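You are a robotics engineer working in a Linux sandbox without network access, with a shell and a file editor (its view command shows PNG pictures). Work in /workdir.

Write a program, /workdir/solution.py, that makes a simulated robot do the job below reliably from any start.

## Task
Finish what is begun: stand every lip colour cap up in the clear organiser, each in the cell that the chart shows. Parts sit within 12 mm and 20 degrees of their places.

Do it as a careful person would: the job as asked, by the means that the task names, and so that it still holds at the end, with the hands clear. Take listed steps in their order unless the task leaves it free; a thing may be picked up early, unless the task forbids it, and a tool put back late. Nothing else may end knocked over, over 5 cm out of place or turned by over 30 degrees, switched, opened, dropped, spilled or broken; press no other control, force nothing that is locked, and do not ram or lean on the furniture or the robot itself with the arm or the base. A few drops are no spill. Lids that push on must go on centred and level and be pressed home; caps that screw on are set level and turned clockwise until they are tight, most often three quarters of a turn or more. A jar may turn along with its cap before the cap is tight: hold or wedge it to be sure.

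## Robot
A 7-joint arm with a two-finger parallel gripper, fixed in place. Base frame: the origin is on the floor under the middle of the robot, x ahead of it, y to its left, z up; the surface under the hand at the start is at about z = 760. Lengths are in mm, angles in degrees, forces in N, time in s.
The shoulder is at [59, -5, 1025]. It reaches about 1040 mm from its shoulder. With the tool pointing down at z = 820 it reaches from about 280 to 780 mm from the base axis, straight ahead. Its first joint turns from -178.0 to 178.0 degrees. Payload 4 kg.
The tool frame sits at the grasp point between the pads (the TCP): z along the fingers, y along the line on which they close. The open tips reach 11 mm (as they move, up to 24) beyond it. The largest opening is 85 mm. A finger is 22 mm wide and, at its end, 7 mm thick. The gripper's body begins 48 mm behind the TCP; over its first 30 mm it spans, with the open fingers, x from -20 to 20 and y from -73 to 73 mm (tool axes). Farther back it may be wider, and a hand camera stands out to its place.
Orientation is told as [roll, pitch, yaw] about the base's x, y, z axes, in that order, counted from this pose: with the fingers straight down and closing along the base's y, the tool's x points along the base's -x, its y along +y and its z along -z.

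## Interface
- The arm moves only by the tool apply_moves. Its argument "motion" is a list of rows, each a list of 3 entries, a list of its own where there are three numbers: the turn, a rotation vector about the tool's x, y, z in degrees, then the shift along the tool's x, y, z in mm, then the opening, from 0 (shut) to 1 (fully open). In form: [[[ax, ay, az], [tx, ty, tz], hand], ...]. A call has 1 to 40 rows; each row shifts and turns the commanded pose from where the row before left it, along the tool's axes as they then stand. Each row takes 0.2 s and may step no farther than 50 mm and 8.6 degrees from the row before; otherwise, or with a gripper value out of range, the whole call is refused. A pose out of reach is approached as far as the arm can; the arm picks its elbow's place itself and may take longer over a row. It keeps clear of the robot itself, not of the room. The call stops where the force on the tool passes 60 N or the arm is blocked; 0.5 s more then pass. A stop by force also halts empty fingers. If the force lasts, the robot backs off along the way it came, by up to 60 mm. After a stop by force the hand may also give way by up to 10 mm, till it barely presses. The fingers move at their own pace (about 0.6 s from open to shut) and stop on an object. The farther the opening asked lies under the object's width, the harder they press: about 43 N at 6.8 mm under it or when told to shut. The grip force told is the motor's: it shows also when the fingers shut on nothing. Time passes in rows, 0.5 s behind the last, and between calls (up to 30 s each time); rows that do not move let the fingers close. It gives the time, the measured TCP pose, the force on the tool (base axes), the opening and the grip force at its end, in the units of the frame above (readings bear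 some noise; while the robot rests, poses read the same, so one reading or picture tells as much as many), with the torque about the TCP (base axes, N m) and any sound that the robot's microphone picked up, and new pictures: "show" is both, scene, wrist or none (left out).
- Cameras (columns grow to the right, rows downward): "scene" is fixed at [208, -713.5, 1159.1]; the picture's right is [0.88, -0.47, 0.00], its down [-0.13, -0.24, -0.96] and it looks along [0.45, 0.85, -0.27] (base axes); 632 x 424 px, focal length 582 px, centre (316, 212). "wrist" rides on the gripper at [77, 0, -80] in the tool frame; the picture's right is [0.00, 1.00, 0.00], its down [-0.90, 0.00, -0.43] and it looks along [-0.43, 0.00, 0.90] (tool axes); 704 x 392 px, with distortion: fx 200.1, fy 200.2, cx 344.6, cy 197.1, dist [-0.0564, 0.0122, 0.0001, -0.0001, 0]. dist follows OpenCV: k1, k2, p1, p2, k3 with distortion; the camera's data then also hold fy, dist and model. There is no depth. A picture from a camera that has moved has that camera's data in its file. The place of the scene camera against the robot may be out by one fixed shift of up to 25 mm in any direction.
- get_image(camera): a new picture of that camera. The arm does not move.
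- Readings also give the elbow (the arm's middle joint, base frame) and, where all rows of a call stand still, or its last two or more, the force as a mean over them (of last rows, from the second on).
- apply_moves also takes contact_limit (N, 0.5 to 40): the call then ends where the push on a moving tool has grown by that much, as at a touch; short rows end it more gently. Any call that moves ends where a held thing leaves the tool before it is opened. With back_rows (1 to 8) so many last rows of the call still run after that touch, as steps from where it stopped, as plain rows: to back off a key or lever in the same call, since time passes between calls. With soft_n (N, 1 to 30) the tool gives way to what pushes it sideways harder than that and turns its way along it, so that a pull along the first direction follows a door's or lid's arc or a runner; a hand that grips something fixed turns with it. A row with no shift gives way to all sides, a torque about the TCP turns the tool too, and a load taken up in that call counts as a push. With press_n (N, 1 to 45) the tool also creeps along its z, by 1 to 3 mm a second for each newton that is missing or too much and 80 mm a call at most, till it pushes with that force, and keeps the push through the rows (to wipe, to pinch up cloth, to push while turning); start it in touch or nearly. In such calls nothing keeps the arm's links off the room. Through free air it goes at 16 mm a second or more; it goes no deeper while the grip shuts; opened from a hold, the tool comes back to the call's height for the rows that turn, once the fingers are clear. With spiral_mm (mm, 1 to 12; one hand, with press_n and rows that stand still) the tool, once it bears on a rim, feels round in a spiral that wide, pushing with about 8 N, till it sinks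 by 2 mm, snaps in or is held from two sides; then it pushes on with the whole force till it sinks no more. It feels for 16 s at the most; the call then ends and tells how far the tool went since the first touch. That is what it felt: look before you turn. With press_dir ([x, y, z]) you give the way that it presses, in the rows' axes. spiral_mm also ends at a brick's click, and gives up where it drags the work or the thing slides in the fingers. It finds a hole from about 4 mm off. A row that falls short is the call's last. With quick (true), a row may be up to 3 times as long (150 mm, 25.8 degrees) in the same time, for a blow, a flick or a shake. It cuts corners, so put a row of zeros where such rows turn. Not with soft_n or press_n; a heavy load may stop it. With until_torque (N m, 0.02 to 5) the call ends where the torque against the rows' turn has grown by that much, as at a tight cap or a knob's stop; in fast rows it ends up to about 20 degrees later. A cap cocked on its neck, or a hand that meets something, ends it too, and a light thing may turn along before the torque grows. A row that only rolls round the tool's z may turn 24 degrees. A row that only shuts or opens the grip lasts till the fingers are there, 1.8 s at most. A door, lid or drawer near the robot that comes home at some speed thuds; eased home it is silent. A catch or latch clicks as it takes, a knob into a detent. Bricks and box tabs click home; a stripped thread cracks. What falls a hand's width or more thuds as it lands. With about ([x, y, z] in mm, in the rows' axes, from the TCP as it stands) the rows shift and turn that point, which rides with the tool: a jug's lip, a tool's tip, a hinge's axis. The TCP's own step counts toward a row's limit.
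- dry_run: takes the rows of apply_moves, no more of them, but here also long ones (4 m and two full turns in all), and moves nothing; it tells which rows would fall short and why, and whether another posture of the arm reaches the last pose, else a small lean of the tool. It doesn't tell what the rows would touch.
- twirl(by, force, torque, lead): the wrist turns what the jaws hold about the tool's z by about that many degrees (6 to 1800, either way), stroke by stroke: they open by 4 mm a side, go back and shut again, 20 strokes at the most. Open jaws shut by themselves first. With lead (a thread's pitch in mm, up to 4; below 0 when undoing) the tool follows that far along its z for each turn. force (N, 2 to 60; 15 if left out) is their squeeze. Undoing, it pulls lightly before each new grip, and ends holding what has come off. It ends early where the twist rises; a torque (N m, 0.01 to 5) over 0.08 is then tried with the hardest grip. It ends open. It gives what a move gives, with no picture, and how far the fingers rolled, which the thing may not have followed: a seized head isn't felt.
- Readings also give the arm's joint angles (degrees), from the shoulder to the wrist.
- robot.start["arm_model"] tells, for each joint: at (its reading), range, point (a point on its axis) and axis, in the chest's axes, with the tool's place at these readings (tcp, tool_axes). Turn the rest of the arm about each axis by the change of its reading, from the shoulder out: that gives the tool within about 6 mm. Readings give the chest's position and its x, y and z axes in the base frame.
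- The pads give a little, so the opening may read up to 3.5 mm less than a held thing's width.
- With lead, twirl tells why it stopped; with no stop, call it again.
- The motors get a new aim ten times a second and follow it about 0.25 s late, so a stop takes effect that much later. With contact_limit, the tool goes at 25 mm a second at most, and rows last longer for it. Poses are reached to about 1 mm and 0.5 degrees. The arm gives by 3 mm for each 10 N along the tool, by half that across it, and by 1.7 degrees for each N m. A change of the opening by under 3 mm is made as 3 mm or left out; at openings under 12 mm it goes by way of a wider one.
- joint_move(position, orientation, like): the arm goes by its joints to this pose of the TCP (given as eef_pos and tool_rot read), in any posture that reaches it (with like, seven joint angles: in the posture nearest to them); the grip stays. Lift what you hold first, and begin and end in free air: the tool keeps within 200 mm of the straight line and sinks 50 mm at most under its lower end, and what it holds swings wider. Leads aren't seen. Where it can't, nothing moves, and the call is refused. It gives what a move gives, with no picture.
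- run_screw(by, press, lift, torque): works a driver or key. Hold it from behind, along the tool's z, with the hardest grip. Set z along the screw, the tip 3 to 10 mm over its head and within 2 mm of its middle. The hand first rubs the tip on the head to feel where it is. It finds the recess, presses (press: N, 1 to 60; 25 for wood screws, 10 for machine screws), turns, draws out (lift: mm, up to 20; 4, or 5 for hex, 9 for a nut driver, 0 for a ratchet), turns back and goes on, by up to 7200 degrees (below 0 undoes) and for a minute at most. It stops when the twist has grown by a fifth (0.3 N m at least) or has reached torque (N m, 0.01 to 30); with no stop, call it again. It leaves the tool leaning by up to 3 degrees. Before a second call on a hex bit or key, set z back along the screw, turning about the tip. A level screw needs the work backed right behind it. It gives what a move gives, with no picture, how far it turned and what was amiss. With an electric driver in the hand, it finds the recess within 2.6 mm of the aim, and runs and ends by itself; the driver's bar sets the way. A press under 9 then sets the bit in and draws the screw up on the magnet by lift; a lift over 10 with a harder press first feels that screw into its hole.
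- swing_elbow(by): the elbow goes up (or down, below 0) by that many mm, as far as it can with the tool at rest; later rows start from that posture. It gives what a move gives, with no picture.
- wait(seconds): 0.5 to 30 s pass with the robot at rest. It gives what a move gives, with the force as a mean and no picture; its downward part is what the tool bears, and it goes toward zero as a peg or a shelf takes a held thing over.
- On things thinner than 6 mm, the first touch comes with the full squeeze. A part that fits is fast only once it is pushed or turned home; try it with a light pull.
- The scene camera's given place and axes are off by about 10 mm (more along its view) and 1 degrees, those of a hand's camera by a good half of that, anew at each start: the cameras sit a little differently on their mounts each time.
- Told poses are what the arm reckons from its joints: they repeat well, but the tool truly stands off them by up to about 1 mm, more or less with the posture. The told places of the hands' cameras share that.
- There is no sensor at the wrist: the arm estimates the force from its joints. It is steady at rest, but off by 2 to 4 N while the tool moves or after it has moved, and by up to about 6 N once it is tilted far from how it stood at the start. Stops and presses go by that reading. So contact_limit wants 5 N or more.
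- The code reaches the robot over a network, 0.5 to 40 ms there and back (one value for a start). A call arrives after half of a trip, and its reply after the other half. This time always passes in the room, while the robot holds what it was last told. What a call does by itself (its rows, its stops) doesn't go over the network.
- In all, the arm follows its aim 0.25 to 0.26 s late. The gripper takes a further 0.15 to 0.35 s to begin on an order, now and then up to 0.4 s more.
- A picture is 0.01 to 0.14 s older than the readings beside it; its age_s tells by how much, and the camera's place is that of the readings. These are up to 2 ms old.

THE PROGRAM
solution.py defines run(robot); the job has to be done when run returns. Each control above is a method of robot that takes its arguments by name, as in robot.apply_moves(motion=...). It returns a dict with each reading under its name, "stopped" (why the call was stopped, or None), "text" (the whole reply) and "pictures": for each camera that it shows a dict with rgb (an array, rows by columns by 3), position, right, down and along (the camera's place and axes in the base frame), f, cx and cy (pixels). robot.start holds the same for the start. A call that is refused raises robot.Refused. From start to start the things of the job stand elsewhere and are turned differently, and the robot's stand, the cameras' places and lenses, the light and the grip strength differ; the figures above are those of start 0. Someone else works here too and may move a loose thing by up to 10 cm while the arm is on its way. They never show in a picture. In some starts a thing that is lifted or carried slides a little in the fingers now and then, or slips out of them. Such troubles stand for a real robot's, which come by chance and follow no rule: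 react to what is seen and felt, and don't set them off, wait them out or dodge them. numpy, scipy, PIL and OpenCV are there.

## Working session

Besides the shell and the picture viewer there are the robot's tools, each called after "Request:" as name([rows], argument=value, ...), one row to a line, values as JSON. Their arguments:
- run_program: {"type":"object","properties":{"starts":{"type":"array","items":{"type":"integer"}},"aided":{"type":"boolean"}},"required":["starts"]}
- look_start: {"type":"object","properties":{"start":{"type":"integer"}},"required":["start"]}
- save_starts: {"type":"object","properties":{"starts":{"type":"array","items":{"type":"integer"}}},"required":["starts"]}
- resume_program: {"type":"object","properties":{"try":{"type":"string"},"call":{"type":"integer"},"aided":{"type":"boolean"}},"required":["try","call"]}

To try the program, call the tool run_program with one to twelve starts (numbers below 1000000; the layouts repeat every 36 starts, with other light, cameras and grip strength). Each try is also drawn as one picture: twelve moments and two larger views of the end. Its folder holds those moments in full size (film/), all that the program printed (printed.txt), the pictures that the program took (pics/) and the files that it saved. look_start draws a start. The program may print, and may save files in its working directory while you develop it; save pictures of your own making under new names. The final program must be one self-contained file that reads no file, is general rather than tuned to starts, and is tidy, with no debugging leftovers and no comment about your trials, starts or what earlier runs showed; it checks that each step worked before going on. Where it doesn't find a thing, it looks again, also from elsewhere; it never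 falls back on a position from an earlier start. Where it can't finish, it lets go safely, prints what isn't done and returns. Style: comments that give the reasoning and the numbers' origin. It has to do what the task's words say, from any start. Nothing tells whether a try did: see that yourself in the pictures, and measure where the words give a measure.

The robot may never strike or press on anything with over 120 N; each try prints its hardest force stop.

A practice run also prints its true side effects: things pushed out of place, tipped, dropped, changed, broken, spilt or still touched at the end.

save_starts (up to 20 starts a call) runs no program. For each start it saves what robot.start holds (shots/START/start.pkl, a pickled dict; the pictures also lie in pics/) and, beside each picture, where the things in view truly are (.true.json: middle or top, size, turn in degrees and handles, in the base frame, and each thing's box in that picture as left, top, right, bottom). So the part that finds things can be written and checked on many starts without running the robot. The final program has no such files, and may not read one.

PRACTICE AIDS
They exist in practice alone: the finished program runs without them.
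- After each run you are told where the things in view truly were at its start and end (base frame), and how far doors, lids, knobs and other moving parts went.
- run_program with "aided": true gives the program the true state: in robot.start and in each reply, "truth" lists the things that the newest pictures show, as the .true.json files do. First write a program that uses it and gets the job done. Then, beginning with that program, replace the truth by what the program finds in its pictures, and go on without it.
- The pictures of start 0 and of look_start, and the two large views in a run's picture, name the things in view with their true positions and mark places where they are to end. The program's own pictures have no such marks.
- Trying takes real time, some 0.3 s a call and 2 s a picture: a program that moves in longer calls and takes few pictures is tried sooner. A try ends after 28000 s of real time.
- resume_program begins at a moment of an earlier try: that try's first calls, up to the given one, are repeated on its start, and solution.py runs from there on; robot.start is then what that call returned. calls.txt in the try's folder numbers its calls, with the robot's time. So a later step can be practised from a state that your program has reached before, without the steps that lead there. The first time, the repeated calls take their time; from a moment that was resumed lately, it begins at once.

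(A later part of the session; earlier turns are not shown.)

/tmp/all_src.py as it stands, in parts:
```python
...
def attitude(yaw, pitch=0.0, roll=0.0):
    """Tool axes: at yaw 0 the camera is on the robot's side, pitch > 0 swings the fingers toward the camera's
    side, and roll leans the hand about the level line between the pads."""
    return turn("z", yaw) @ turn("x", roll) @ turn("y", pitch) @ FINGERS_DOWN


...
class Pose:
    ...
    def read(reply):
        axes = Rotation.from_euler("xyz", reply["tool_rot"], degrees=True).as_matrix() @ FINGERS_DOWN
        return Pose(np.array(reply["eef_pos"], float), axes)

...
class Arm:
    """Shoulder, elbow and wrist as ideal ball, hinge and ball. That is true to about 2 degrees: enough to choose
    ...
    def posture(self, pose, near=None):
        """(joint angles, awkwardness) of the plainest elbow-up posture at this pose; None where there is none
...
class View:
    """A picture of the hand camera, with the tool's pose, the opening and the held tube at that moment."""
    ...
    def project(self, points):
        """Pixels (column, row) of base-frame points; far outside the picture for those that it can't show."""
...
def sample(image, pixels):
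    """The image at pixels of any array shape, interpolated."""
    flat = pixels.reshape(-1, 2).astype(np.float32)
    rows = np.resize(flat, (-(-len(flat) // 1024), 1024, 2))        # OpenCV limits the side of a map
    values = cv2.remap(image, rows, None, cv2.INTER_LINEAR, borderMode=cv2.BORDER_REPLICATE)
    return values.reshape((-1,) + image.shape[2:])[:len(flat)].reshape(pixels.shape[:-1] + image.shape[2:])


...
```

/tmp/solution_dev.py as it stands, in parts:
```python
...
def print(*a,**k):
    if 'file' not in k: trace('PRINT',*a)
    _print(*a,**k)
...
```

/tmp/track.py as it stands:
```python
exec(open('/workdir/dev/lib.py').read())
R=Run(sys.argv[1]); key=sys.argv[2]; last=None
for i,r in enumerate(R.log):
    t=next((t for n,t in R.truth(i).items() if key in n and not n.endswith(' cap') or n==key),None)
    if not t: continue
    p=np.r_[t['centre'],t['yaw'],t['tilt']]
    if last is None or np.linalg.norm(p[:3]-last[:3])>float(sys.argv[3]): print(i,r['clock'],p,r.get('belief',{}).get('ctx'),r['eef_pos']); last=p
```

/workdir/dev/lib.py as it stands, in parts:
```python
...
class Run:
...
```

```bash
cd /workdir; sed -n '985,1020p;1076,1104p;1146,1160p' runs/021_start169/trace.txt | cut -c1-230; python /tmp/track.py 021_start169 peach 15 | tail -22 | cut -c1-200
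```

```text
>> Job.take <peach, lemon [649.1 259.6 769. ] h-157.9 z0.00> G(P[615.3 245.8 781.5][  -0.    62.  -157.9] w26.0 room3.0 cost0.0)
   #465 apply w1928 c1175 [614.9, 246.2, 807.4] [-0.2, 61.7, -157.7] F [-0.6, -0.3, -0.2] g 26.2 0.0 J [ 20  55  -7 127  -4 -64   6]   
   #466 apply w1929 c1177 [615.9, 245.5, 780.9] [-0.5, 62.2, -158.4] F [0.6, 2.1, -0.4] g 26.2 0.0 J [ 20  60  -7 126  -4 -68   6]   
   #467 apply w1931 c1178 [615.9, 245.5, 781.0] [-0.4, 62.2, -158.4] F [0.5, 2.3, -0.6] g 18.2 44.9 J [ 20  60  -7 126  -4 -68   6]   
   #468 apply w1934 c1180 [615.1, 246.1, 826.6] [-0.2, 62.0, -158.2] F [-0.9, 0.0, 0.4] g 17.9 44.9 J [ 20  52  -7 127  -5 -62   6] PIC  
>> Job.insert 
    turned_in_hand -> None 0.0s
    seating -> (0.50, 0.00) 0.1s
    Route.plan -> ((P[615.1 246.1 851.6][  -0.2   62.  -158.2]), [-13.1  23.5 -18.7 115.   32.8  17.1 146.8], (P[578.    3.  907.2][ -0.  -27.8  -1.5], P[648.    3.4 882.2][ -0.  -27.8  -1.5])) 0.5s
   #469 apply w1937 c1181 [615.3, 246.5, 851.7] [-0.2, 62.0, -158.2] F [0.1, 0.5, -1.0] g 17.9 44.3 J [ 20  48  -8 128  -6 -58   7]   
   #470 joint w1941 c1184 [614.6, 218.5, 855.9] [42.1, 32.4, -92.3] F [-0.1, -0.1, -1.6] g 17.9 44.7 J [ 10  40 -10 124   9 -34  51]   
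   #471 joint w1946 c1187 [603.5, 137.9, 871.9] [38.0, -8.4, -54.2] F [1.4, 2.0, -1.1] g 17.9 44.7 J [ -2  32 -15 119  24  -8  97]   
   #472 joint w1951 c1190 [577.9, 3.2, 907.5] [0.1, -27.7, -1.8] F [0.8, 1.7, -0.4] g 17.9 44.8 J [-14  24 -20 114  34  18 145]   
   #473 apply w1956 c1192 [647.6, 3.3, 881.4] [-0.3, -27.7, -1.1] F [-0.1, 2.8, -0.2] g 17.9 44.8 J [-12  34 -19 103  37  20 146] PIC  
    Scene.locate -> (0.53, P[698.8  13.5 760. ][180.   0. 176.]) 0.1s
    Scene.locate -> (1.04, P[723.7   9.9 760. ][-180.     0.  -179.4]) 3.0s
PRINT Looking again: the organiser is no longer where it was.
> Job.lay_down 
   free_spot -> P[616.5 246.6 781. ][  -0.4   62.2 -158.6] 0.1s
   Route.plan -> ((P[577.6   2.9 906.4][ -0.3 -27.7  -1.1]), [ 21.3  48.6  -5.3 120.5  -5.7 -51.5   5.5], (P[653.7 261.4 851. ][  -0.4   62.2 -158.6], P[616.5 246.6 826. ][  -0.4   62.2 -158.6])) 0.5s
   #474 apply w1970 c1196 [577.4, 3.0, 906.6] [-0.3, -27.8, -1.1] F [0.3, -0.6, -0.9] g 17.9 44.5 J [-15  24 -21 115  36  18 144]   
   #475 joint w1974 c1200 [615.8, 137.5, 873.0] [37.7, -8.7, -54.3] F [1.3, 0.8, -0.1] g 17.9 44.7 J [ -3  33 -16 116  18  -6 102]   
   #476 joint w1978 c1203 [640.7, 223.5, 858.0] [42.0, 31.8, -92.2] F [0.8, 0.9, 0.2] g 17.9 44.6 J [ 10  41 -10 118  10 -29  51]   
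   #477 joint w1982 c1206 [653.6, 261.2, 850.5] [0.2, 62.4, -158.0] F [1.1, 0.3, -0.3] g 17.9 44.4 J [ 21  49  -5 120  -5 -52   6]   
   #478 apply w1985 c1207 [616.1, 247.5, 804.0] [-0.7, 62.2, -158.8] F [-2.9, 0.3, 0.9] g 17.5 44.7 J [ 21  56  -5 126  -4 -65   4]   
   #479 apply w1987 c1209 [617.0, 246.4, 790.7] [-0.7, 62.5, -158.7] F [0.0, 1.3, 2.7] g 17.5 45.3 J [ 21  58  -5 126  -4 -67   4]  STOP stopped in row 7: the force on the tool changed by as much as was asked; the commanded pose n
   free_spot -> P[602.5 289.4 781. ][  -0.4   62.2 -154.7] 0.1s
   Route.plan -> ((P[617.  246.4 840.7][  -0.7   62.5 -158.7]), [ 30.   47.7  -0.  126.8  -4.5 -56.6   0.3], (P[602.5 289.4 851. ][  -0.4   62.2 -154.7], P[602.5 289.4 826. ][  -0.4   62.2 -154.7])) 0.1s
   #480 apply w1990 c1210 [617.0, 247.0, 841.1] [-0.7, 62.5, -158.7] F [0.2, 1.2, -0.6] g 17.5 44.7 J [ 21  50  -6 128  -5 -60   5]   
   #481 joint w1992 c1212 [602.3, 289.7, 851.5] [-0.8, 62.1, -155.2] F [1.6, 0.9, 0.5] g 17.5 44.4 J [ 29  48   0 127  -4 -56   0]   
   #482 apply w1993 c1213 [602.7, 288.7, 802.6] [0.2, 62.1, -154.2] F [0.3, 0.5, -1.0] g 17.5 44.7 J [ 30  56   0 125  -4 -63   0]   
   #483 apply w1996 c1215 [603.9, 289.8, 790.5] [0.0, 63.4, -154.0] F [1.5, 1.3, 0.7] g 17.5 45.0 J [ 29  59   0 125  -4 -67   0]  STOP stopped in row 7: the force on the tool changed by as much as was asked; the commanded pose no
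   #484 apply w1998 c1217 [602.0, 289.6, 825.9] [-0.3, 62.0, -154.7] F [1.8, 0.1, 1.2] g 28.1 0.1 J [ 29  52  -1 126  -4 -60   0]   
> Job.survey 
   Route.plan -> ((P[575.  276.6 875.9][  -0.3   62.  -154.7]), [-29.9   9.7  -0.  113.9 -15.4  40.   40.3], (P[ 454.3 -166.   975. ][  0.  20. 180.], P[ 520. -190.  975.][  0.  20. 180.])) 0.6s
   #485 apply w2001 c1218 [574.6, 276.7, 875.7] [-0.3, 62.0, -154.7] F [0.9, 0.9, 0.6] g 28.1 0.0 J [ 30  43  -1 132  -5 -57   1]   
>> Job.take <peach, lemon [636.5 305.9 769. ] h-154.4 z0.00> G(P[603.6 290.1 781.5][  -0.    62.  -154.4] w26.0 room3.0 cost0.0)
   #522 apply w2117 c1311 [602.8, 290.4, 807.4] [-0.5, 61.9, -154.9] F [1.0, -0.5, 1.5] g 25.8 0.0 J [ 30  55   0 125  -4 -62   0]   
   #523 apply w2119 c1312 [603.8, 289.4, 781.2] [0.6, 62.0, -153.9] F [0.2, 2.2, 1.5] g 25.8 0.1 J [ 30  59   0 124  -4 -65   0]   
   #524 apply w2120 c1314 [603.9, 289.3, 781.3] [0.6, 62.1, -153.9] F [0.3, 2.1, 1.9] g 18.2 44.8 J [ 30  59   0 124  -4 -65   0]   
   #525 apply w2124 c1315 [603.2, 290.7, 827.2] [-0.4, 61.9, -154.8] F [0.9, 1.4, -1.3] g 18.2 45.0 J [ 30  52   0 126  -4 -59   0] PIC  
>> Job.insert 
    turned_in_hand -> None 0.0s
    seating -> (0.50, 0.00) 0.1s
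    Route.plan -> ((P[603.2 290.7 912.2][  -0.4   61.9 -154.8]), [ 24.3  43.6   0.   74.5  16.9  36.9 146.7], (P[721.9 239.4 907.7][  0.  -27.9   2.3], P[788.3 261.4 882.7][  0.  -27.9   2.3])) 1.0s
   #526 apply w2128 c1317 [603.4, 290.4, 911.9] [-0.4, 61.9, -154.8] F [0.7, 1.9, -0.4] g 18.2 45.0 J [ 30  37  -1 126  -5 -46   2]   
   #527 joint w2133 c1320 [647.0, 318.1, 881.0] [42.5, 28.5, -88.6] F [-0.2, 0.2, 0.3] g 18.2 44.9 J [ 28  40   0 109   2 -18  50]   
   #528 joint w2139 c1323 [688.0, 299.9, 877.9] [35.8, -11.8, -50.4] F [-0.4, 1.5, -0.2] g 18.2 44.5 J [25 42 -2 92 16 10 93]   
   #529 joint w2144 c1326 [722.0, 239.7, 907.5] [0.1, -27.7, 2.4] F [-0.4, 1.4, -0.2] g 18.2 44.6 J [ 24  44   0  74  17  37 147]   
   #530 apply w2149 c1328 [787.9, 260.4, 883.1] [-0.1, -28.2, 2.4] F [0.0, 1.3, 0.1] g 18.2 45.1 J [ 23  54  -2  57  17  44 149] PIC  
    Scene.locate -> (0.49, P[838.9 272.4 760. ][-180.     0.   179.6]) 0.1s
    Scene.locate -> (0.73, P[827.5 289.9 760. ][-180.    0. -179.]) 2.9s
PRINT Looking again: the organiser is no longer where it was.
> Job.lay_down 
   free_spot -> P[601.7 274.9 781.3][   0.6   62.1 -154.9] 0.1s
   Route.plan -> ((P[721.4 238.4 908.1][ -0.1 -28.2   2.4]), [ 24.1  37.3  -6.6 128.   -8.4 -47.8   7.2], (P[601.7 274.9 911.3][   0.6   62.1 -154.9], P[601.7 274.9 826.3][   0.6   62.1 -154.9])) 0.9s
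   #531 apply w2162 c1333 [721.7, 238.9, 908.3] [-0.1, -28.2, 2.5] F [0.7, 2.0, 2.3] g 18.2 45.2 J [ 24  44  -1  75  19  37 146]   
   #532 joint w2167 c1336 [683.5, 301.9, 876.7] [36.3, -10.5, -49.4] F [0.4, 1.8, 1.0] g 18.2 44.2 J [23 42 -4 92 12  9 98]   
   #533 joint w2172 c1339 [642.9, 315.3, 880.4] [42.3, 29.6, -88.1] F [1.4, 1.6, -0.9] g 18.2 44.8 J [ 23  40  -6 110  -1 -19  56]   
   #534 joint w2176 c1342 [601.4, 275.1, 910.8] [1.0, 62.0, -154.4] F [0.2, 2.7, -1.2] g 18.2 45.1 J [ 23  38  -7 128  -8 -48   8]   
   #535 apply w2179 c1344 [601.9, 275.4, 803.4] [-0.2, 62.0, -156.0] F [1.6, 3.7, -0.1] g 18.2 44.8 J [ 24  56  -6 126  -6 -65   6]   
   #536 apply w2181 c1346 [602.1, 275.0, 781.7] [0.8, 62.1, -154.6] F [-0.7, 3.6, 2.1] g 18.2 44.4 J [ 24  60  -6 126  -5 -68   6]   
   #537 apply w2183 c1347 [601.0, 274.3, 826.4] [0.8, 62.1, -154.6] F [0.0, 1.7, 0.6] g 27.7 0.0 J [ 24  52  -6 128  -6 -62   6]   
> Job.survey 
   Route.plan -> ((P[573.7 261.8 876.4][   0.8   62.1 -154.6]), [-29.9   9.7  -0.  113.9 -15.4  40.   40.3], (P[ 454.3 -166.   975. ][  0.  20. 180.], P[ 520. -190.  975.][  0.  20. 180.])) 0.4s
>> Job.take <peach, lemon [635.3 290.7 769. ] h-154.0 z0.00> G(P[602.5 274.7 781.5][   0.   62. -154.] w26.0 room3.0 cost0.0)
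   #564 apply w2265 c1415 [602.2, 274.5, 807.8] [-0.3, 62.0, -154.4] F [0.6, 1.2, 1.7] g 26.2 0.0 J [ 28  55   0 127  -2 -64   0]   
   #565 apply w2266 c1417 [602.6, 274.7, 781.5] [-0.3, 62.0, -154.4] F [0.6, 0.4, 0.5] g 26.2 0.0 J [ 28  59   0 126  -2 -67   0]   
   #566 apply w2268 c1418 [602.6, 274.7, 781.6] [-0.3, 62.0, -154.4] F [0.7, 0.5, 0.6] g 18.2 44.3 J [ 28  59   0 126  -2 -67   0]   
   #567 apply w2271 c1419 [602.7, 275.1, 826.4] [0.5, 62.0, -153.3] F [-1.4, 0.9, -0.3] g 18.2 44.7 J [ 27  52   0 127  -1 -61   0] PIC  
>> Job.insert 
    turned_in_hand -> None 0.0s
    seating -> (0.50, 0.00) 0.1s
    Route.plan -> ((P[602.7 275.1 851.4][   0.5   62.  -153.3]), [ 13.8  24.7  -8.2  82.5  17.2  47.6 151.4], (P[ 654.3  157.  1042.5][ -0.  -28.    0.6], P[ 712.6  171.1 1042.5][ -0.  -28.    0.6], P[ 751.5  180.4 1042.5][ -0.  -
   #568 apply w2279 c1422 [602.9, 275.3, 851.5] [0.5, 62.0, -153.3] F [1.5, 0.6, -0.2] g 0.0 32.6 J [ 27  47   0 128  -1 -57   0]  STOP stopped in row 2: the held thing left the tool; the commanded pose is now the measured one 
PRINT Looking again: peach, lemon slipped out of the fingers.
> Job.survey 
   Route.plan -> ((P[539.2 246.2 876.5][   0.5   62.  -153.3]), [-19.7  12.4   0.  110.3 -10.6  38.9  26.9], (P[ 500. -120.  975.][  0.  20. 180.])) 0.3s
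   #569 apply w2282 c1423 [539.1, 246.5, 876.7] [0.5, 62.0, -153.3] F [0.7, 0.4, -0.3] g 0.0 33.0 J [ 28  42  -1 141  -2 -65   1]   
   #570 joint w2287 c1427 [594.7, 32.2, 882.3] [7.4, 39.5, -166.2] F [1.9, 2.1, -0.4] g 0.0 32.5 J [  4  27   0 126  -5 -13  13]   
474 1196.4 [622.   1. 868. -97.  42.] ['Job.lay_down'] [577.4, 3.0, 906.6]
475 1199.7 [ 660.  134.  834. -147.   44.] ['Job.lay_down'] [615.8, 137.5, 873.0]
476 1202.7 [678. 225. 813. 144.  42.] ['Job.lay_down'] [640.7, 223.5, 858.0]
477 1205.7 [690. 275. 806. 107.  48.] ['Job.lay_down'] [653.6, 261.2, 850.5]
478 1207.2 [660. 265. 774. 111.  76.] ['Job.lay_down'] [616.1, 247.5, 804.0]
480 1210.5 [662. 265. 819. 112.  90.] ['Job.lay_down'] [617.0, 247.0, 841.1]
481 1211.8 [646. 310. 830. 115.  90.] ['Job.lay_down'] [602.3, 289.7, 851.5]
482 1213.1 [647. 309. 781. 115.  90.] ['Job.lay_down'] [602.7, 288.7, 802.6]
525 1314.7 [647. 312. 815. 117.  90.] ['Job.advance', 'Job.take'] [603.2, 290.7, 827.2]
526 1317.0 [648. 312. 899. 117.  90.] ['Job.advance', 'Job.insert'] [603.4, 290.4, 911.9]
527 1320.2 [679. 347. 855. 157.  69.] ['Job.advance', 'Job.insert'] [647.0, 318.1, 881.0]
528 1323.3 [ 708.  320.  837. -135.   36.] ['Job.advance', 'Job.insert'] [688.0, 299.9, 877.9]
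529 1326.5 [734. 239. 859. -90.   1.] ['Job.advance', 'Job.insert'] [722.0, 239.7, 907.5]
530 1327.7 [800. 260. 834. -90.   1.] ['Job.advance', 'Job.insert'] [787.9, 260.4, 883.1]
531 1332.9 [734. 239. 859. -90.   1.] ['Job.lay_down'] [721.7, 238.9, 908.3]
532 1336.1 [ 702.  324.  836. -135.   38.] ['Job.lay_down'] [683.5, 301.9, 876.7]
533 1339.1 [675. 345. 855. 157.  71.] ['Job.lay_down'] [642.9, 315.3, 880.4]
534 1342.2 [646. 296. 899. 115.  91.] ['Job.lay_down'] [601.4, 275.1, 910.8]
535 1343.7 [647. 295. 792. 115.  91.] ['Job.lay_down'] [601.9, 275.4, 803.4]
536 1345.6 [647. 295. 770. 115.  91.] ['Job.lay_down'] [602.1, 275.0, 781.7]
567 1419.2 [647. 296. 814. 116.  90.] ['Job.advance', 'Job.take'] [602.7, 275.1, 826.4]
568 1421.9 [594. 256. 786.  96.  12.] ['Job.advance', 'Job.insert'] [602.9, 275.3, 851.5]
```

```bash
cd /workdir; cat dev/lib.py; cat dev/fake.py | head -80; ls /tmp/*.py | tail -40
```

```text
import glob,pickle,time,json,os,sys
_src=''.join(open(f).read()+'\n\n' for f in sorted(glob.glob('/workdir/src/[a-z]_*.py')))
open('/tmp/all_src.py','w').write(_src); exec(compile(_src,'/tmp/all_src.py','exec'),globals())
np.set_printoptions(suppress=True,precision=2,linewidth=200)
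SURVEYS=sorted(glob.glob('/workdir/runs/01[01]_*')); OLD=sorted(glob.glob('/workdir/runs/00[45]_*'))
MOUNTS=pickle.load(open('/workdir/dev/mounts.pkl','rb'))
def load(d,name='log.pkl'):
    L=pickle.load(open(d+'/'+name,'rb'))
    V=[View(r['pictures']['wrist'],Pose.read(r),r['grip_width'],NOMINAL_MOUNT) for r in L[1:] if 'wrist' in r['pictures']]
    V=[v for v in V if v.opening>80 and v.tool.axes[2,2]<-.9 and v.tool.at[2]<1010]
    m=Pose(*MOUNTS[d]) if d in MOUNTS else calibrate_mount(V)
    for v in V: v.mount_at(m)
    return V,m,L
def truth(d):
    L=pickle.load(open(d+'/log.pkl','rb'))
    if 'truth' in L[0]: return {t['name']:t for t in L[0]['truth']}
    s=int(d.split('start')[1])%36; th={}
    for c in('scene','wrist'):
        for t in json.load(open(f'/workdir/shots/{s}/pics/000_{c}.true.json'))['things']: th[t['name']]=t
    return th
def save(im,f='/tmp/a.png'): cv2.imwrite(f,np.clip(im,0,255).astype(np.uint8)[...,::-1] if im.ndim==3 else np.clip(im,0,255).astype(np.uint8))
def tile(ims,cols):
    h=max(i.shape[0] for i in ims);w=max(i.shape[1] for i in ims)
    ims=[np.pad(i,((0,h-i.shape[0]+2),(0,w-i.shape[1]+2))+((0,0),)*(i.ndim-2)) for i in ims]; ims+= [ims[0]*0]*(-len(ims)%cols)
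    return np.vstack([np.hstack(ims[i:i+cols]) for i in range(0,len(ims),cols)])
def untone(t):
    L,a,b=np.moveaxis(t,-1,0); g=L-(a-b)/3
    return np.exp(np.stack([g+a,g,g-b],-1))*1.25-.25
NAMES={'black lipstick':'black lipstick','pale pink lemon-print lip gloss':'pale pink, lemon','lilac-cap lip gloss':'lilac cap, no lemon','peach lemon-print lip gloss':'peach, lemon','square pink lipstick':'square pink lipstick','gold-cap lip gloss':'brown, gold cap','crusted cream lip oil':'cream, crusted','silver-cap lip gloss':'red, silver cap','purple lip cream':'all purple','coral and pink lip tint':'coral and pink','flower-cap lip gloss':'flowers on the cap','red-striped lip tint':'red stripes','crusted white lip tint':'slim white, crusted','clear pink lip gloss':'long, all pink','short pink black-cap lip gloss':'short, black cap','long red black-cap lip gloss':'long, black cap','frosted-cap lip tint':'dark red, grey cap'}
def true_tubes(th):
    o={}
    for k,t in th.items():
        if k in NAMES:
            u=level(t['yaw']+90); o[NAMES[k]]=(np.array(t['centre'])-u*t['size'][2]/2,t['yaw']+90)
    return o
KN={k.name:k for k in KINDS}
def scenes():
    F={**pickle.load(open('/workdir/dev/found0.pkl','rb')),**pickle.load(open('/workdir/dev/found1.pkl','rb'))}
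    return {d:(Scene(Pose(*f['org']),{k:Scene.upright(k) for k in BEGUN},{KN[n]:Tube(KN[n],a,b) for n,a,b in f['tubes']},f['furn']),Arm(f['start']),f['tones'].astype(np.float32)) for d,f in sorted(F.items())}
def unp(x):
    if isinstance(x,tuple) and x and x[0]=='T': return Tube(KN[x[1]],x[2],x[3])
    if isinstance(x,tuple) and x and x[0]=='P': return Pose(x[1],x[2])
    return [unp(y) for y in x] if isinstance(x,list) else x
class Run:
    def __init__(s,d):
        s.d=d if d.startswith('/') else '/workdir/runs/'+d; s.log,ev=pickle.load(open(s.d+'/log.pkl','rb')); s.ev=[(i,n,unp(a),unp(r)) for i,n,a,r in ev]
        s.mount=next(unp(r['belief']['mount']) for r in s.log if 'belief' in r); s.pics=[i for i,r in enumerate(s.log) if i and 'wrist' in r['pictures']]
    def view(s,i):
        r=s.log[i]; p=r['pictures']['wrist']; return View({**p,'rgb':cv2.imdecode(p['rgb'],1)},Pose.read(r),r['grip_width'],s.mount,s.held(i) if 'belief' in r else None)
    def scene(s,i):
        b=s.log[i]['belief']; return Scene(unp(b['org']),{t.kind:t for t in unp(b['standing'])},{t.kind:t for t in unp(b['lying'])},None)
    def held(s,i): return unp(s.log[i]['belief']['held'])
    def truth(s,i): return {NAMES.get(t['name'],t['name']):t for t in s.log[i].get('truth',[])}
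    def true_lying(s,i): return {KN[n]:Tube(KN[n],f,level(h)) for n,(f,h) in true_tubes({t['name']:t for t in s.log[i].get('truth',[]) if t['tilt']>85 and t['centre'][2]<773}).items()}
def crop(v,at,Z=3,size=340,tubes=(),flip=False):
    c0=v.project(at); M=np.float32([[Z,0,-Z*c0[0]+size/2],[0,Z,-Z*c0[1]+size/2]])
    im=cv2.warpAffine(v.rgb*150/np.percentile(v.grey,70),M,(size,size),flags=cv2.INTER_CUBIC).clip(0,255).astype(np.uint8)
    for t,col in tubes:
        px=v.project(t.surface())*Z+M[:,2]; cv2.polylines(im,[cv2.convexHull((px*8).round().astype(np.int32))],True,col,1,cv2.LINE_AA,3)
    return im[::-1,::-1].copy() if flip else im
def label(im,t): cv2.putText(im,str(t),(3,13),0,.45,(255,255,0),1,cv2.LINE_AA); return im
def full_scene(R,i):
    S=R.scene(i); S0=Scene(S.organiser,{k:Scene.upright(k) for k in BEGUN},{},None); S0.map_table([R.view(j) for j in R.pics[:7]]); S.furniture=S0.furniture; return S
# kinematic stand-in for the robot: checks the planning code paths and timing without the simulator
exec(open('/workdir/dev/lib.py').read())
class Fake:
    def __init__(s,arm,start):
        s.arm=arm; s.p=Pose(np.array([560.,380,975]),attitude(180,20)); s.q=arm.posture(s.p)[0]; s.w=85; s.start={**start,**s.rep()}; s.n=0; s.t=0; s.job=None; s.low=[]; s.top=[]; s.min=np.full(3,99.)
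    def rep(s): return dict(eef_pos=s.p.at.tolist(),tool_rot=Rotation.from_matrix(s.p.axes@FINGERS_DOWN).as_euler('xyz',degrees=True).tolist(),grip_width=s.w,stopped=None,**{'joint angles':list(s.q)})
    def room(s,p):
        h=s.job.hand; S=s.job.scene; b=hand_points(s.w); b=p.to_base(np.concatenate([b,h.held.surface()]) if h.held else b)
        return np.array([S.from_cells(b).min(),S.from_furniture(b).min(),b[:,2].min()-TABLE])
    def apply_moves(s,motion,**k):
        s.n+=1; s.t+=.5+.2*len(motion); up=True
        for a,t,g in motion:
            assert np.linalg.norm(a)<8.6 and np.linalg.norm(t)<=50 and 0<=g<=1
            p=s.p; s.p=Pose(s.p.to_base(np.array(t,float)),s.p.axes@Rotation.from_rotvec(a,degrees=True).as_matrix())
            if g: s.w=g*85
            elif not s.job.hand.held: s.w=min(s.job.scene.lying.values(),key=lambda t:t.distance(s.p.to_base(np.array([0,0,20.])))).kind.width
            if 'contact_limit' not in k and math.dist(p.at[:2],s.p.at[:2])>.5 and ((r:=s.room(s.p))<[3.5,0,24]).any(): s.low.append(('slide',r.round()))
            r=s.arm.posture(s.p,s.q)
            if r is None: s.low.append(('reach',s.p.at.round()))
            else: s.q=r[0]
        return s.rep()
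    def joint_move(s,position,orientation,like):
        s.n+=1; s.t+=.5+abs(s.q-like).max()/20; P=[s.arm.forward(q)[0] for q in np.linspace(s.q,like,20)]
        s.min=np.minimum(s.min,np.min([s.room(p) for p in P],axis=0))
        if s.job.hand.held: s.top.append(max(s.job.hand.held.seen_from(p).middle[2] for p in P)-TABLE)
        s.q=np.array(like); s.p=Pose.read(dict(eef_pos=position,tool_rot=orientation)); return s.rep()
def fsurvey(s):
    for x,y in SURVEY[[0,-1]]: s.hand.travel(s.scene,Pose(np.array([x,y,975.]),attitude(180,20)),85)
    s.unsure=False
Hand.view=lambda s:None; Job.survey=fsurvey; Fake.Refused=KeyError; Job.refit=lambda s,v,t:t; Job.relocate=lambda s,v:None; Scene.sight=lambda *a:None
turned_in_hand=has_rival=lambda *a:None; Scene.find_upright=lambda s,v,k,c:Match(Scene.upright(k),1,1,1)
_seat=seating; LIFTS=[]; PT=[]
def seating(S,h): r=_seat(S,h); LIFTS.append('%s:%g/%.1f'%(h.kind.name[:5],*r) if r else h.kind.name+'NONE'); return r
_plan=Route.plan
def plan(*a): t=time.time(); r=_plan(*a); PT.append(time.time()-t); return r
Route.plan=plan
F={**pickle.load(open('/workdir/dev/found0.pkl','rb')),**pickle.load(open('/workdir/dev/found1.pkl','rb'))}
if __name__=='__main__':
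  for n,(d,(S,arm,t)) in enumerate(scenes().items()):
    if not (any(d.endswith('start'+a) for a in sys.argv[1:]) or sys.argv[1]=='%%%d'%(n%2)): continue
    t0=time.time(); R=Fake(arm,F[d]['start']); J=Job(R); R.job=J; J.scene=S; LIFTS.clear(); PT.clear(); J.work()
    print(d[14:],'%.0fs'%(time.time()-t0),'plan %d %.1f %.1f'%(len(PT),np.mean(PT),max(PT)),'calls',R.n,'sim %.0f'%R.t,len(J.done),'swing',R.min.round(),'top',np.percentile(R.top,[50,100]).round(),R.low[:4],*(LIFTS if '-v' in sys.argv else []),flush=True)
/tmp/all_src.py
/tmp/b.py
/tmp/b2.py
/tmp/cachesv.py
/tmp/d.py
/tmp/dirs.py
/tmp/e.py
/tmp/ed.py
/tmp/exp.py
/tmp/extra.py
/tmp/f.py
/tmp/geo_bak.py
/tmp/held.py
/tmp/held2.py
/tmp/insp.py
/tmp/m.py
/tmp/main.py
/tmp/n.py
/tmp/o.py
/tmp/old_job.py
/tmp/riv.py
/tmp/roll.py
/tmp/s.py
/tmp/slim.py
/tmp/sol_020.py
/tmp/solution_dev.py
/tmp/t.py
/tmp/t2.py
/tmp/track.py
/tmp/v.py
/tmp/w.py
```

```bash
cd /workdir; cat > /tmp/cov.py <<'E'
exec(open('/workdir/dev/lib.py').read())
R=Run('021_start166'); p=R.log[R.pics[0]]['pictures']['wrist']; arm=Arm(R.log[0]); pic={**p,'rgb':cv2.imdecode(p['rgb'],1)}
xs=np.arange(150,700,10.)
for at,att in [((520,0),(180,20)),((480,0),(0,-25)),((480,0),(0,0)),((420,0),(0,0)),((380,0),(0,0)),((400,0),(0,10)),((400,0),(0,20)),((450,0),(0,25)),((400,0),(180,0)),((360,0),(180,0)),((400,0),(180,10)),((350,0),(180,10)),((400,200),(0,10)),((400,-200),(0,10))]:
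    P=Pose(np.array([*at,975.]),attitude(*att)); v=View(pic,P,85,R.mount); out=[]
    for dy in (0,100,200):
        s=sample(v.open_sky,v.project(np.c_[xs,xs*0+at[1]+dy,xs*0+770]))>.99
        out.append(''.join('#' if a else '.' for a in s))
    po=arm.posture(P); print(at,att,'cam',v.camera.at.round(),po and (po[0].round(),round(po[1],1))); print('\n'.join(out))
print(''.join(str(int(x)//100) if x%100==0 else ' ' for x in xs))
E
python /tmp/cov.py
```

```text
(520, 0) (180, 20) cam [ 565.   -4. 1085.] (array([ -0.,  12.,  -0., 110.,  -0.,  37.,   0.]), np.float64(0.0))
...................####################################
...................####################################
............................###########################
(480, 0) (0, -25) cam [ 370.    4. 1021.] (array([-62.,  13., -73., 122.,  30.,  32., 150.]), np.float64(0.5))
.........................##############################
.........................##############################
........................###############################
(480, 0) (0, 0) cam [ 400.    4. 1063.] (array([  36.,   26.,   52.,   97.,  -22.,   68., -158.]), np.float64(1.4))
...............########################################
...............########################################
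...............#####################################...
(420, 0) (0, 0) cam [ 340.    4. 1063.] (array([  49.,   21.,   66.,  107.,  -21.,   65., -156.]), np.float64(1.2))
.........##############################################
.........##############################################
.........#####################################.........
(380, 0) (0, 0) cam [ 300.    4. 1063.] (array([  62.,   19.,   78.,  114.,  -21.,   64., -155.]), np.float64(1.1))
.....##################################################
.....##################################################
.....#####################################.............
(400, 0) (0, 10) cam [ 337.    4. 1076.] (array([  41.,   24.,   57.,  102.,  -18.,   75., -158.]), np.float64(1.4))
..################################################.....
..###################################################..
.#######################################...............
(400, 0) (0, 20) cam [ 355.    4. 1085.] (array([  34.,   31.,   53.,   94.,  -18.,   86., -157.]), np.float64(1.6))
############################################...........
################################...############........
###################################....................
(450, 0) (0, 25) cam [ 415.    4. 1089.] (array([  24.,   39.,   43.,   79.,  -18.,   96., -160.]), np.float64(2.0))
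##############################################.........
##################################.....##########......
######################################.................
(400, 0) (180, 0) cam [ 480.   -4. 1063.] (array([ -0.,   9.,  -0., 111.,  -0.,  60.,   0.]), np.float64(0.0))
############################################...........
############################################...........
.........###################################...........
(360, 0) (180, 0) cam [ 440.   -4. 1063.] (array([ -0.,   4.,  -0., 117.,   0.,  59.,   0.]), np.float64(0.0))
########################################...............
########################################...............
.....###################################...............
(400, 0) (180, 10) cam [ 463.   -4. 1076.] (array([ -0.,   3.,   0., 119.,  -0.,  48.,   0.]), np.float64(0.0))
.################################################......
.################################################......
.............####################################......
(350, 0) (180, 10) cam [ 413.   -4. 1076.] (array([ -0.,  -4.,   0., 126.,  -0.,  48.,   0.]), np.float64(0.0))
############################################...........
############################################...........
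........####################################...........
(400, 200) (0, 10) cam [ 337.  204. 1076.] (array([ 20.,  22.,  -9.,  93.,  -1.,  73., 151.]), np.float64(0.0))
..################################################.....
..###################################################..
.#######################################...............
(400, -200) (0, 10) cam [ 337. -196. 1076.] (array([ -20.,   22.,    9.,   93.,    1.,   73., -151.]), np.float64(0.0))
..################################################.....
..###################################################..
.#######################################...............
     2         3         4         5         6         
```

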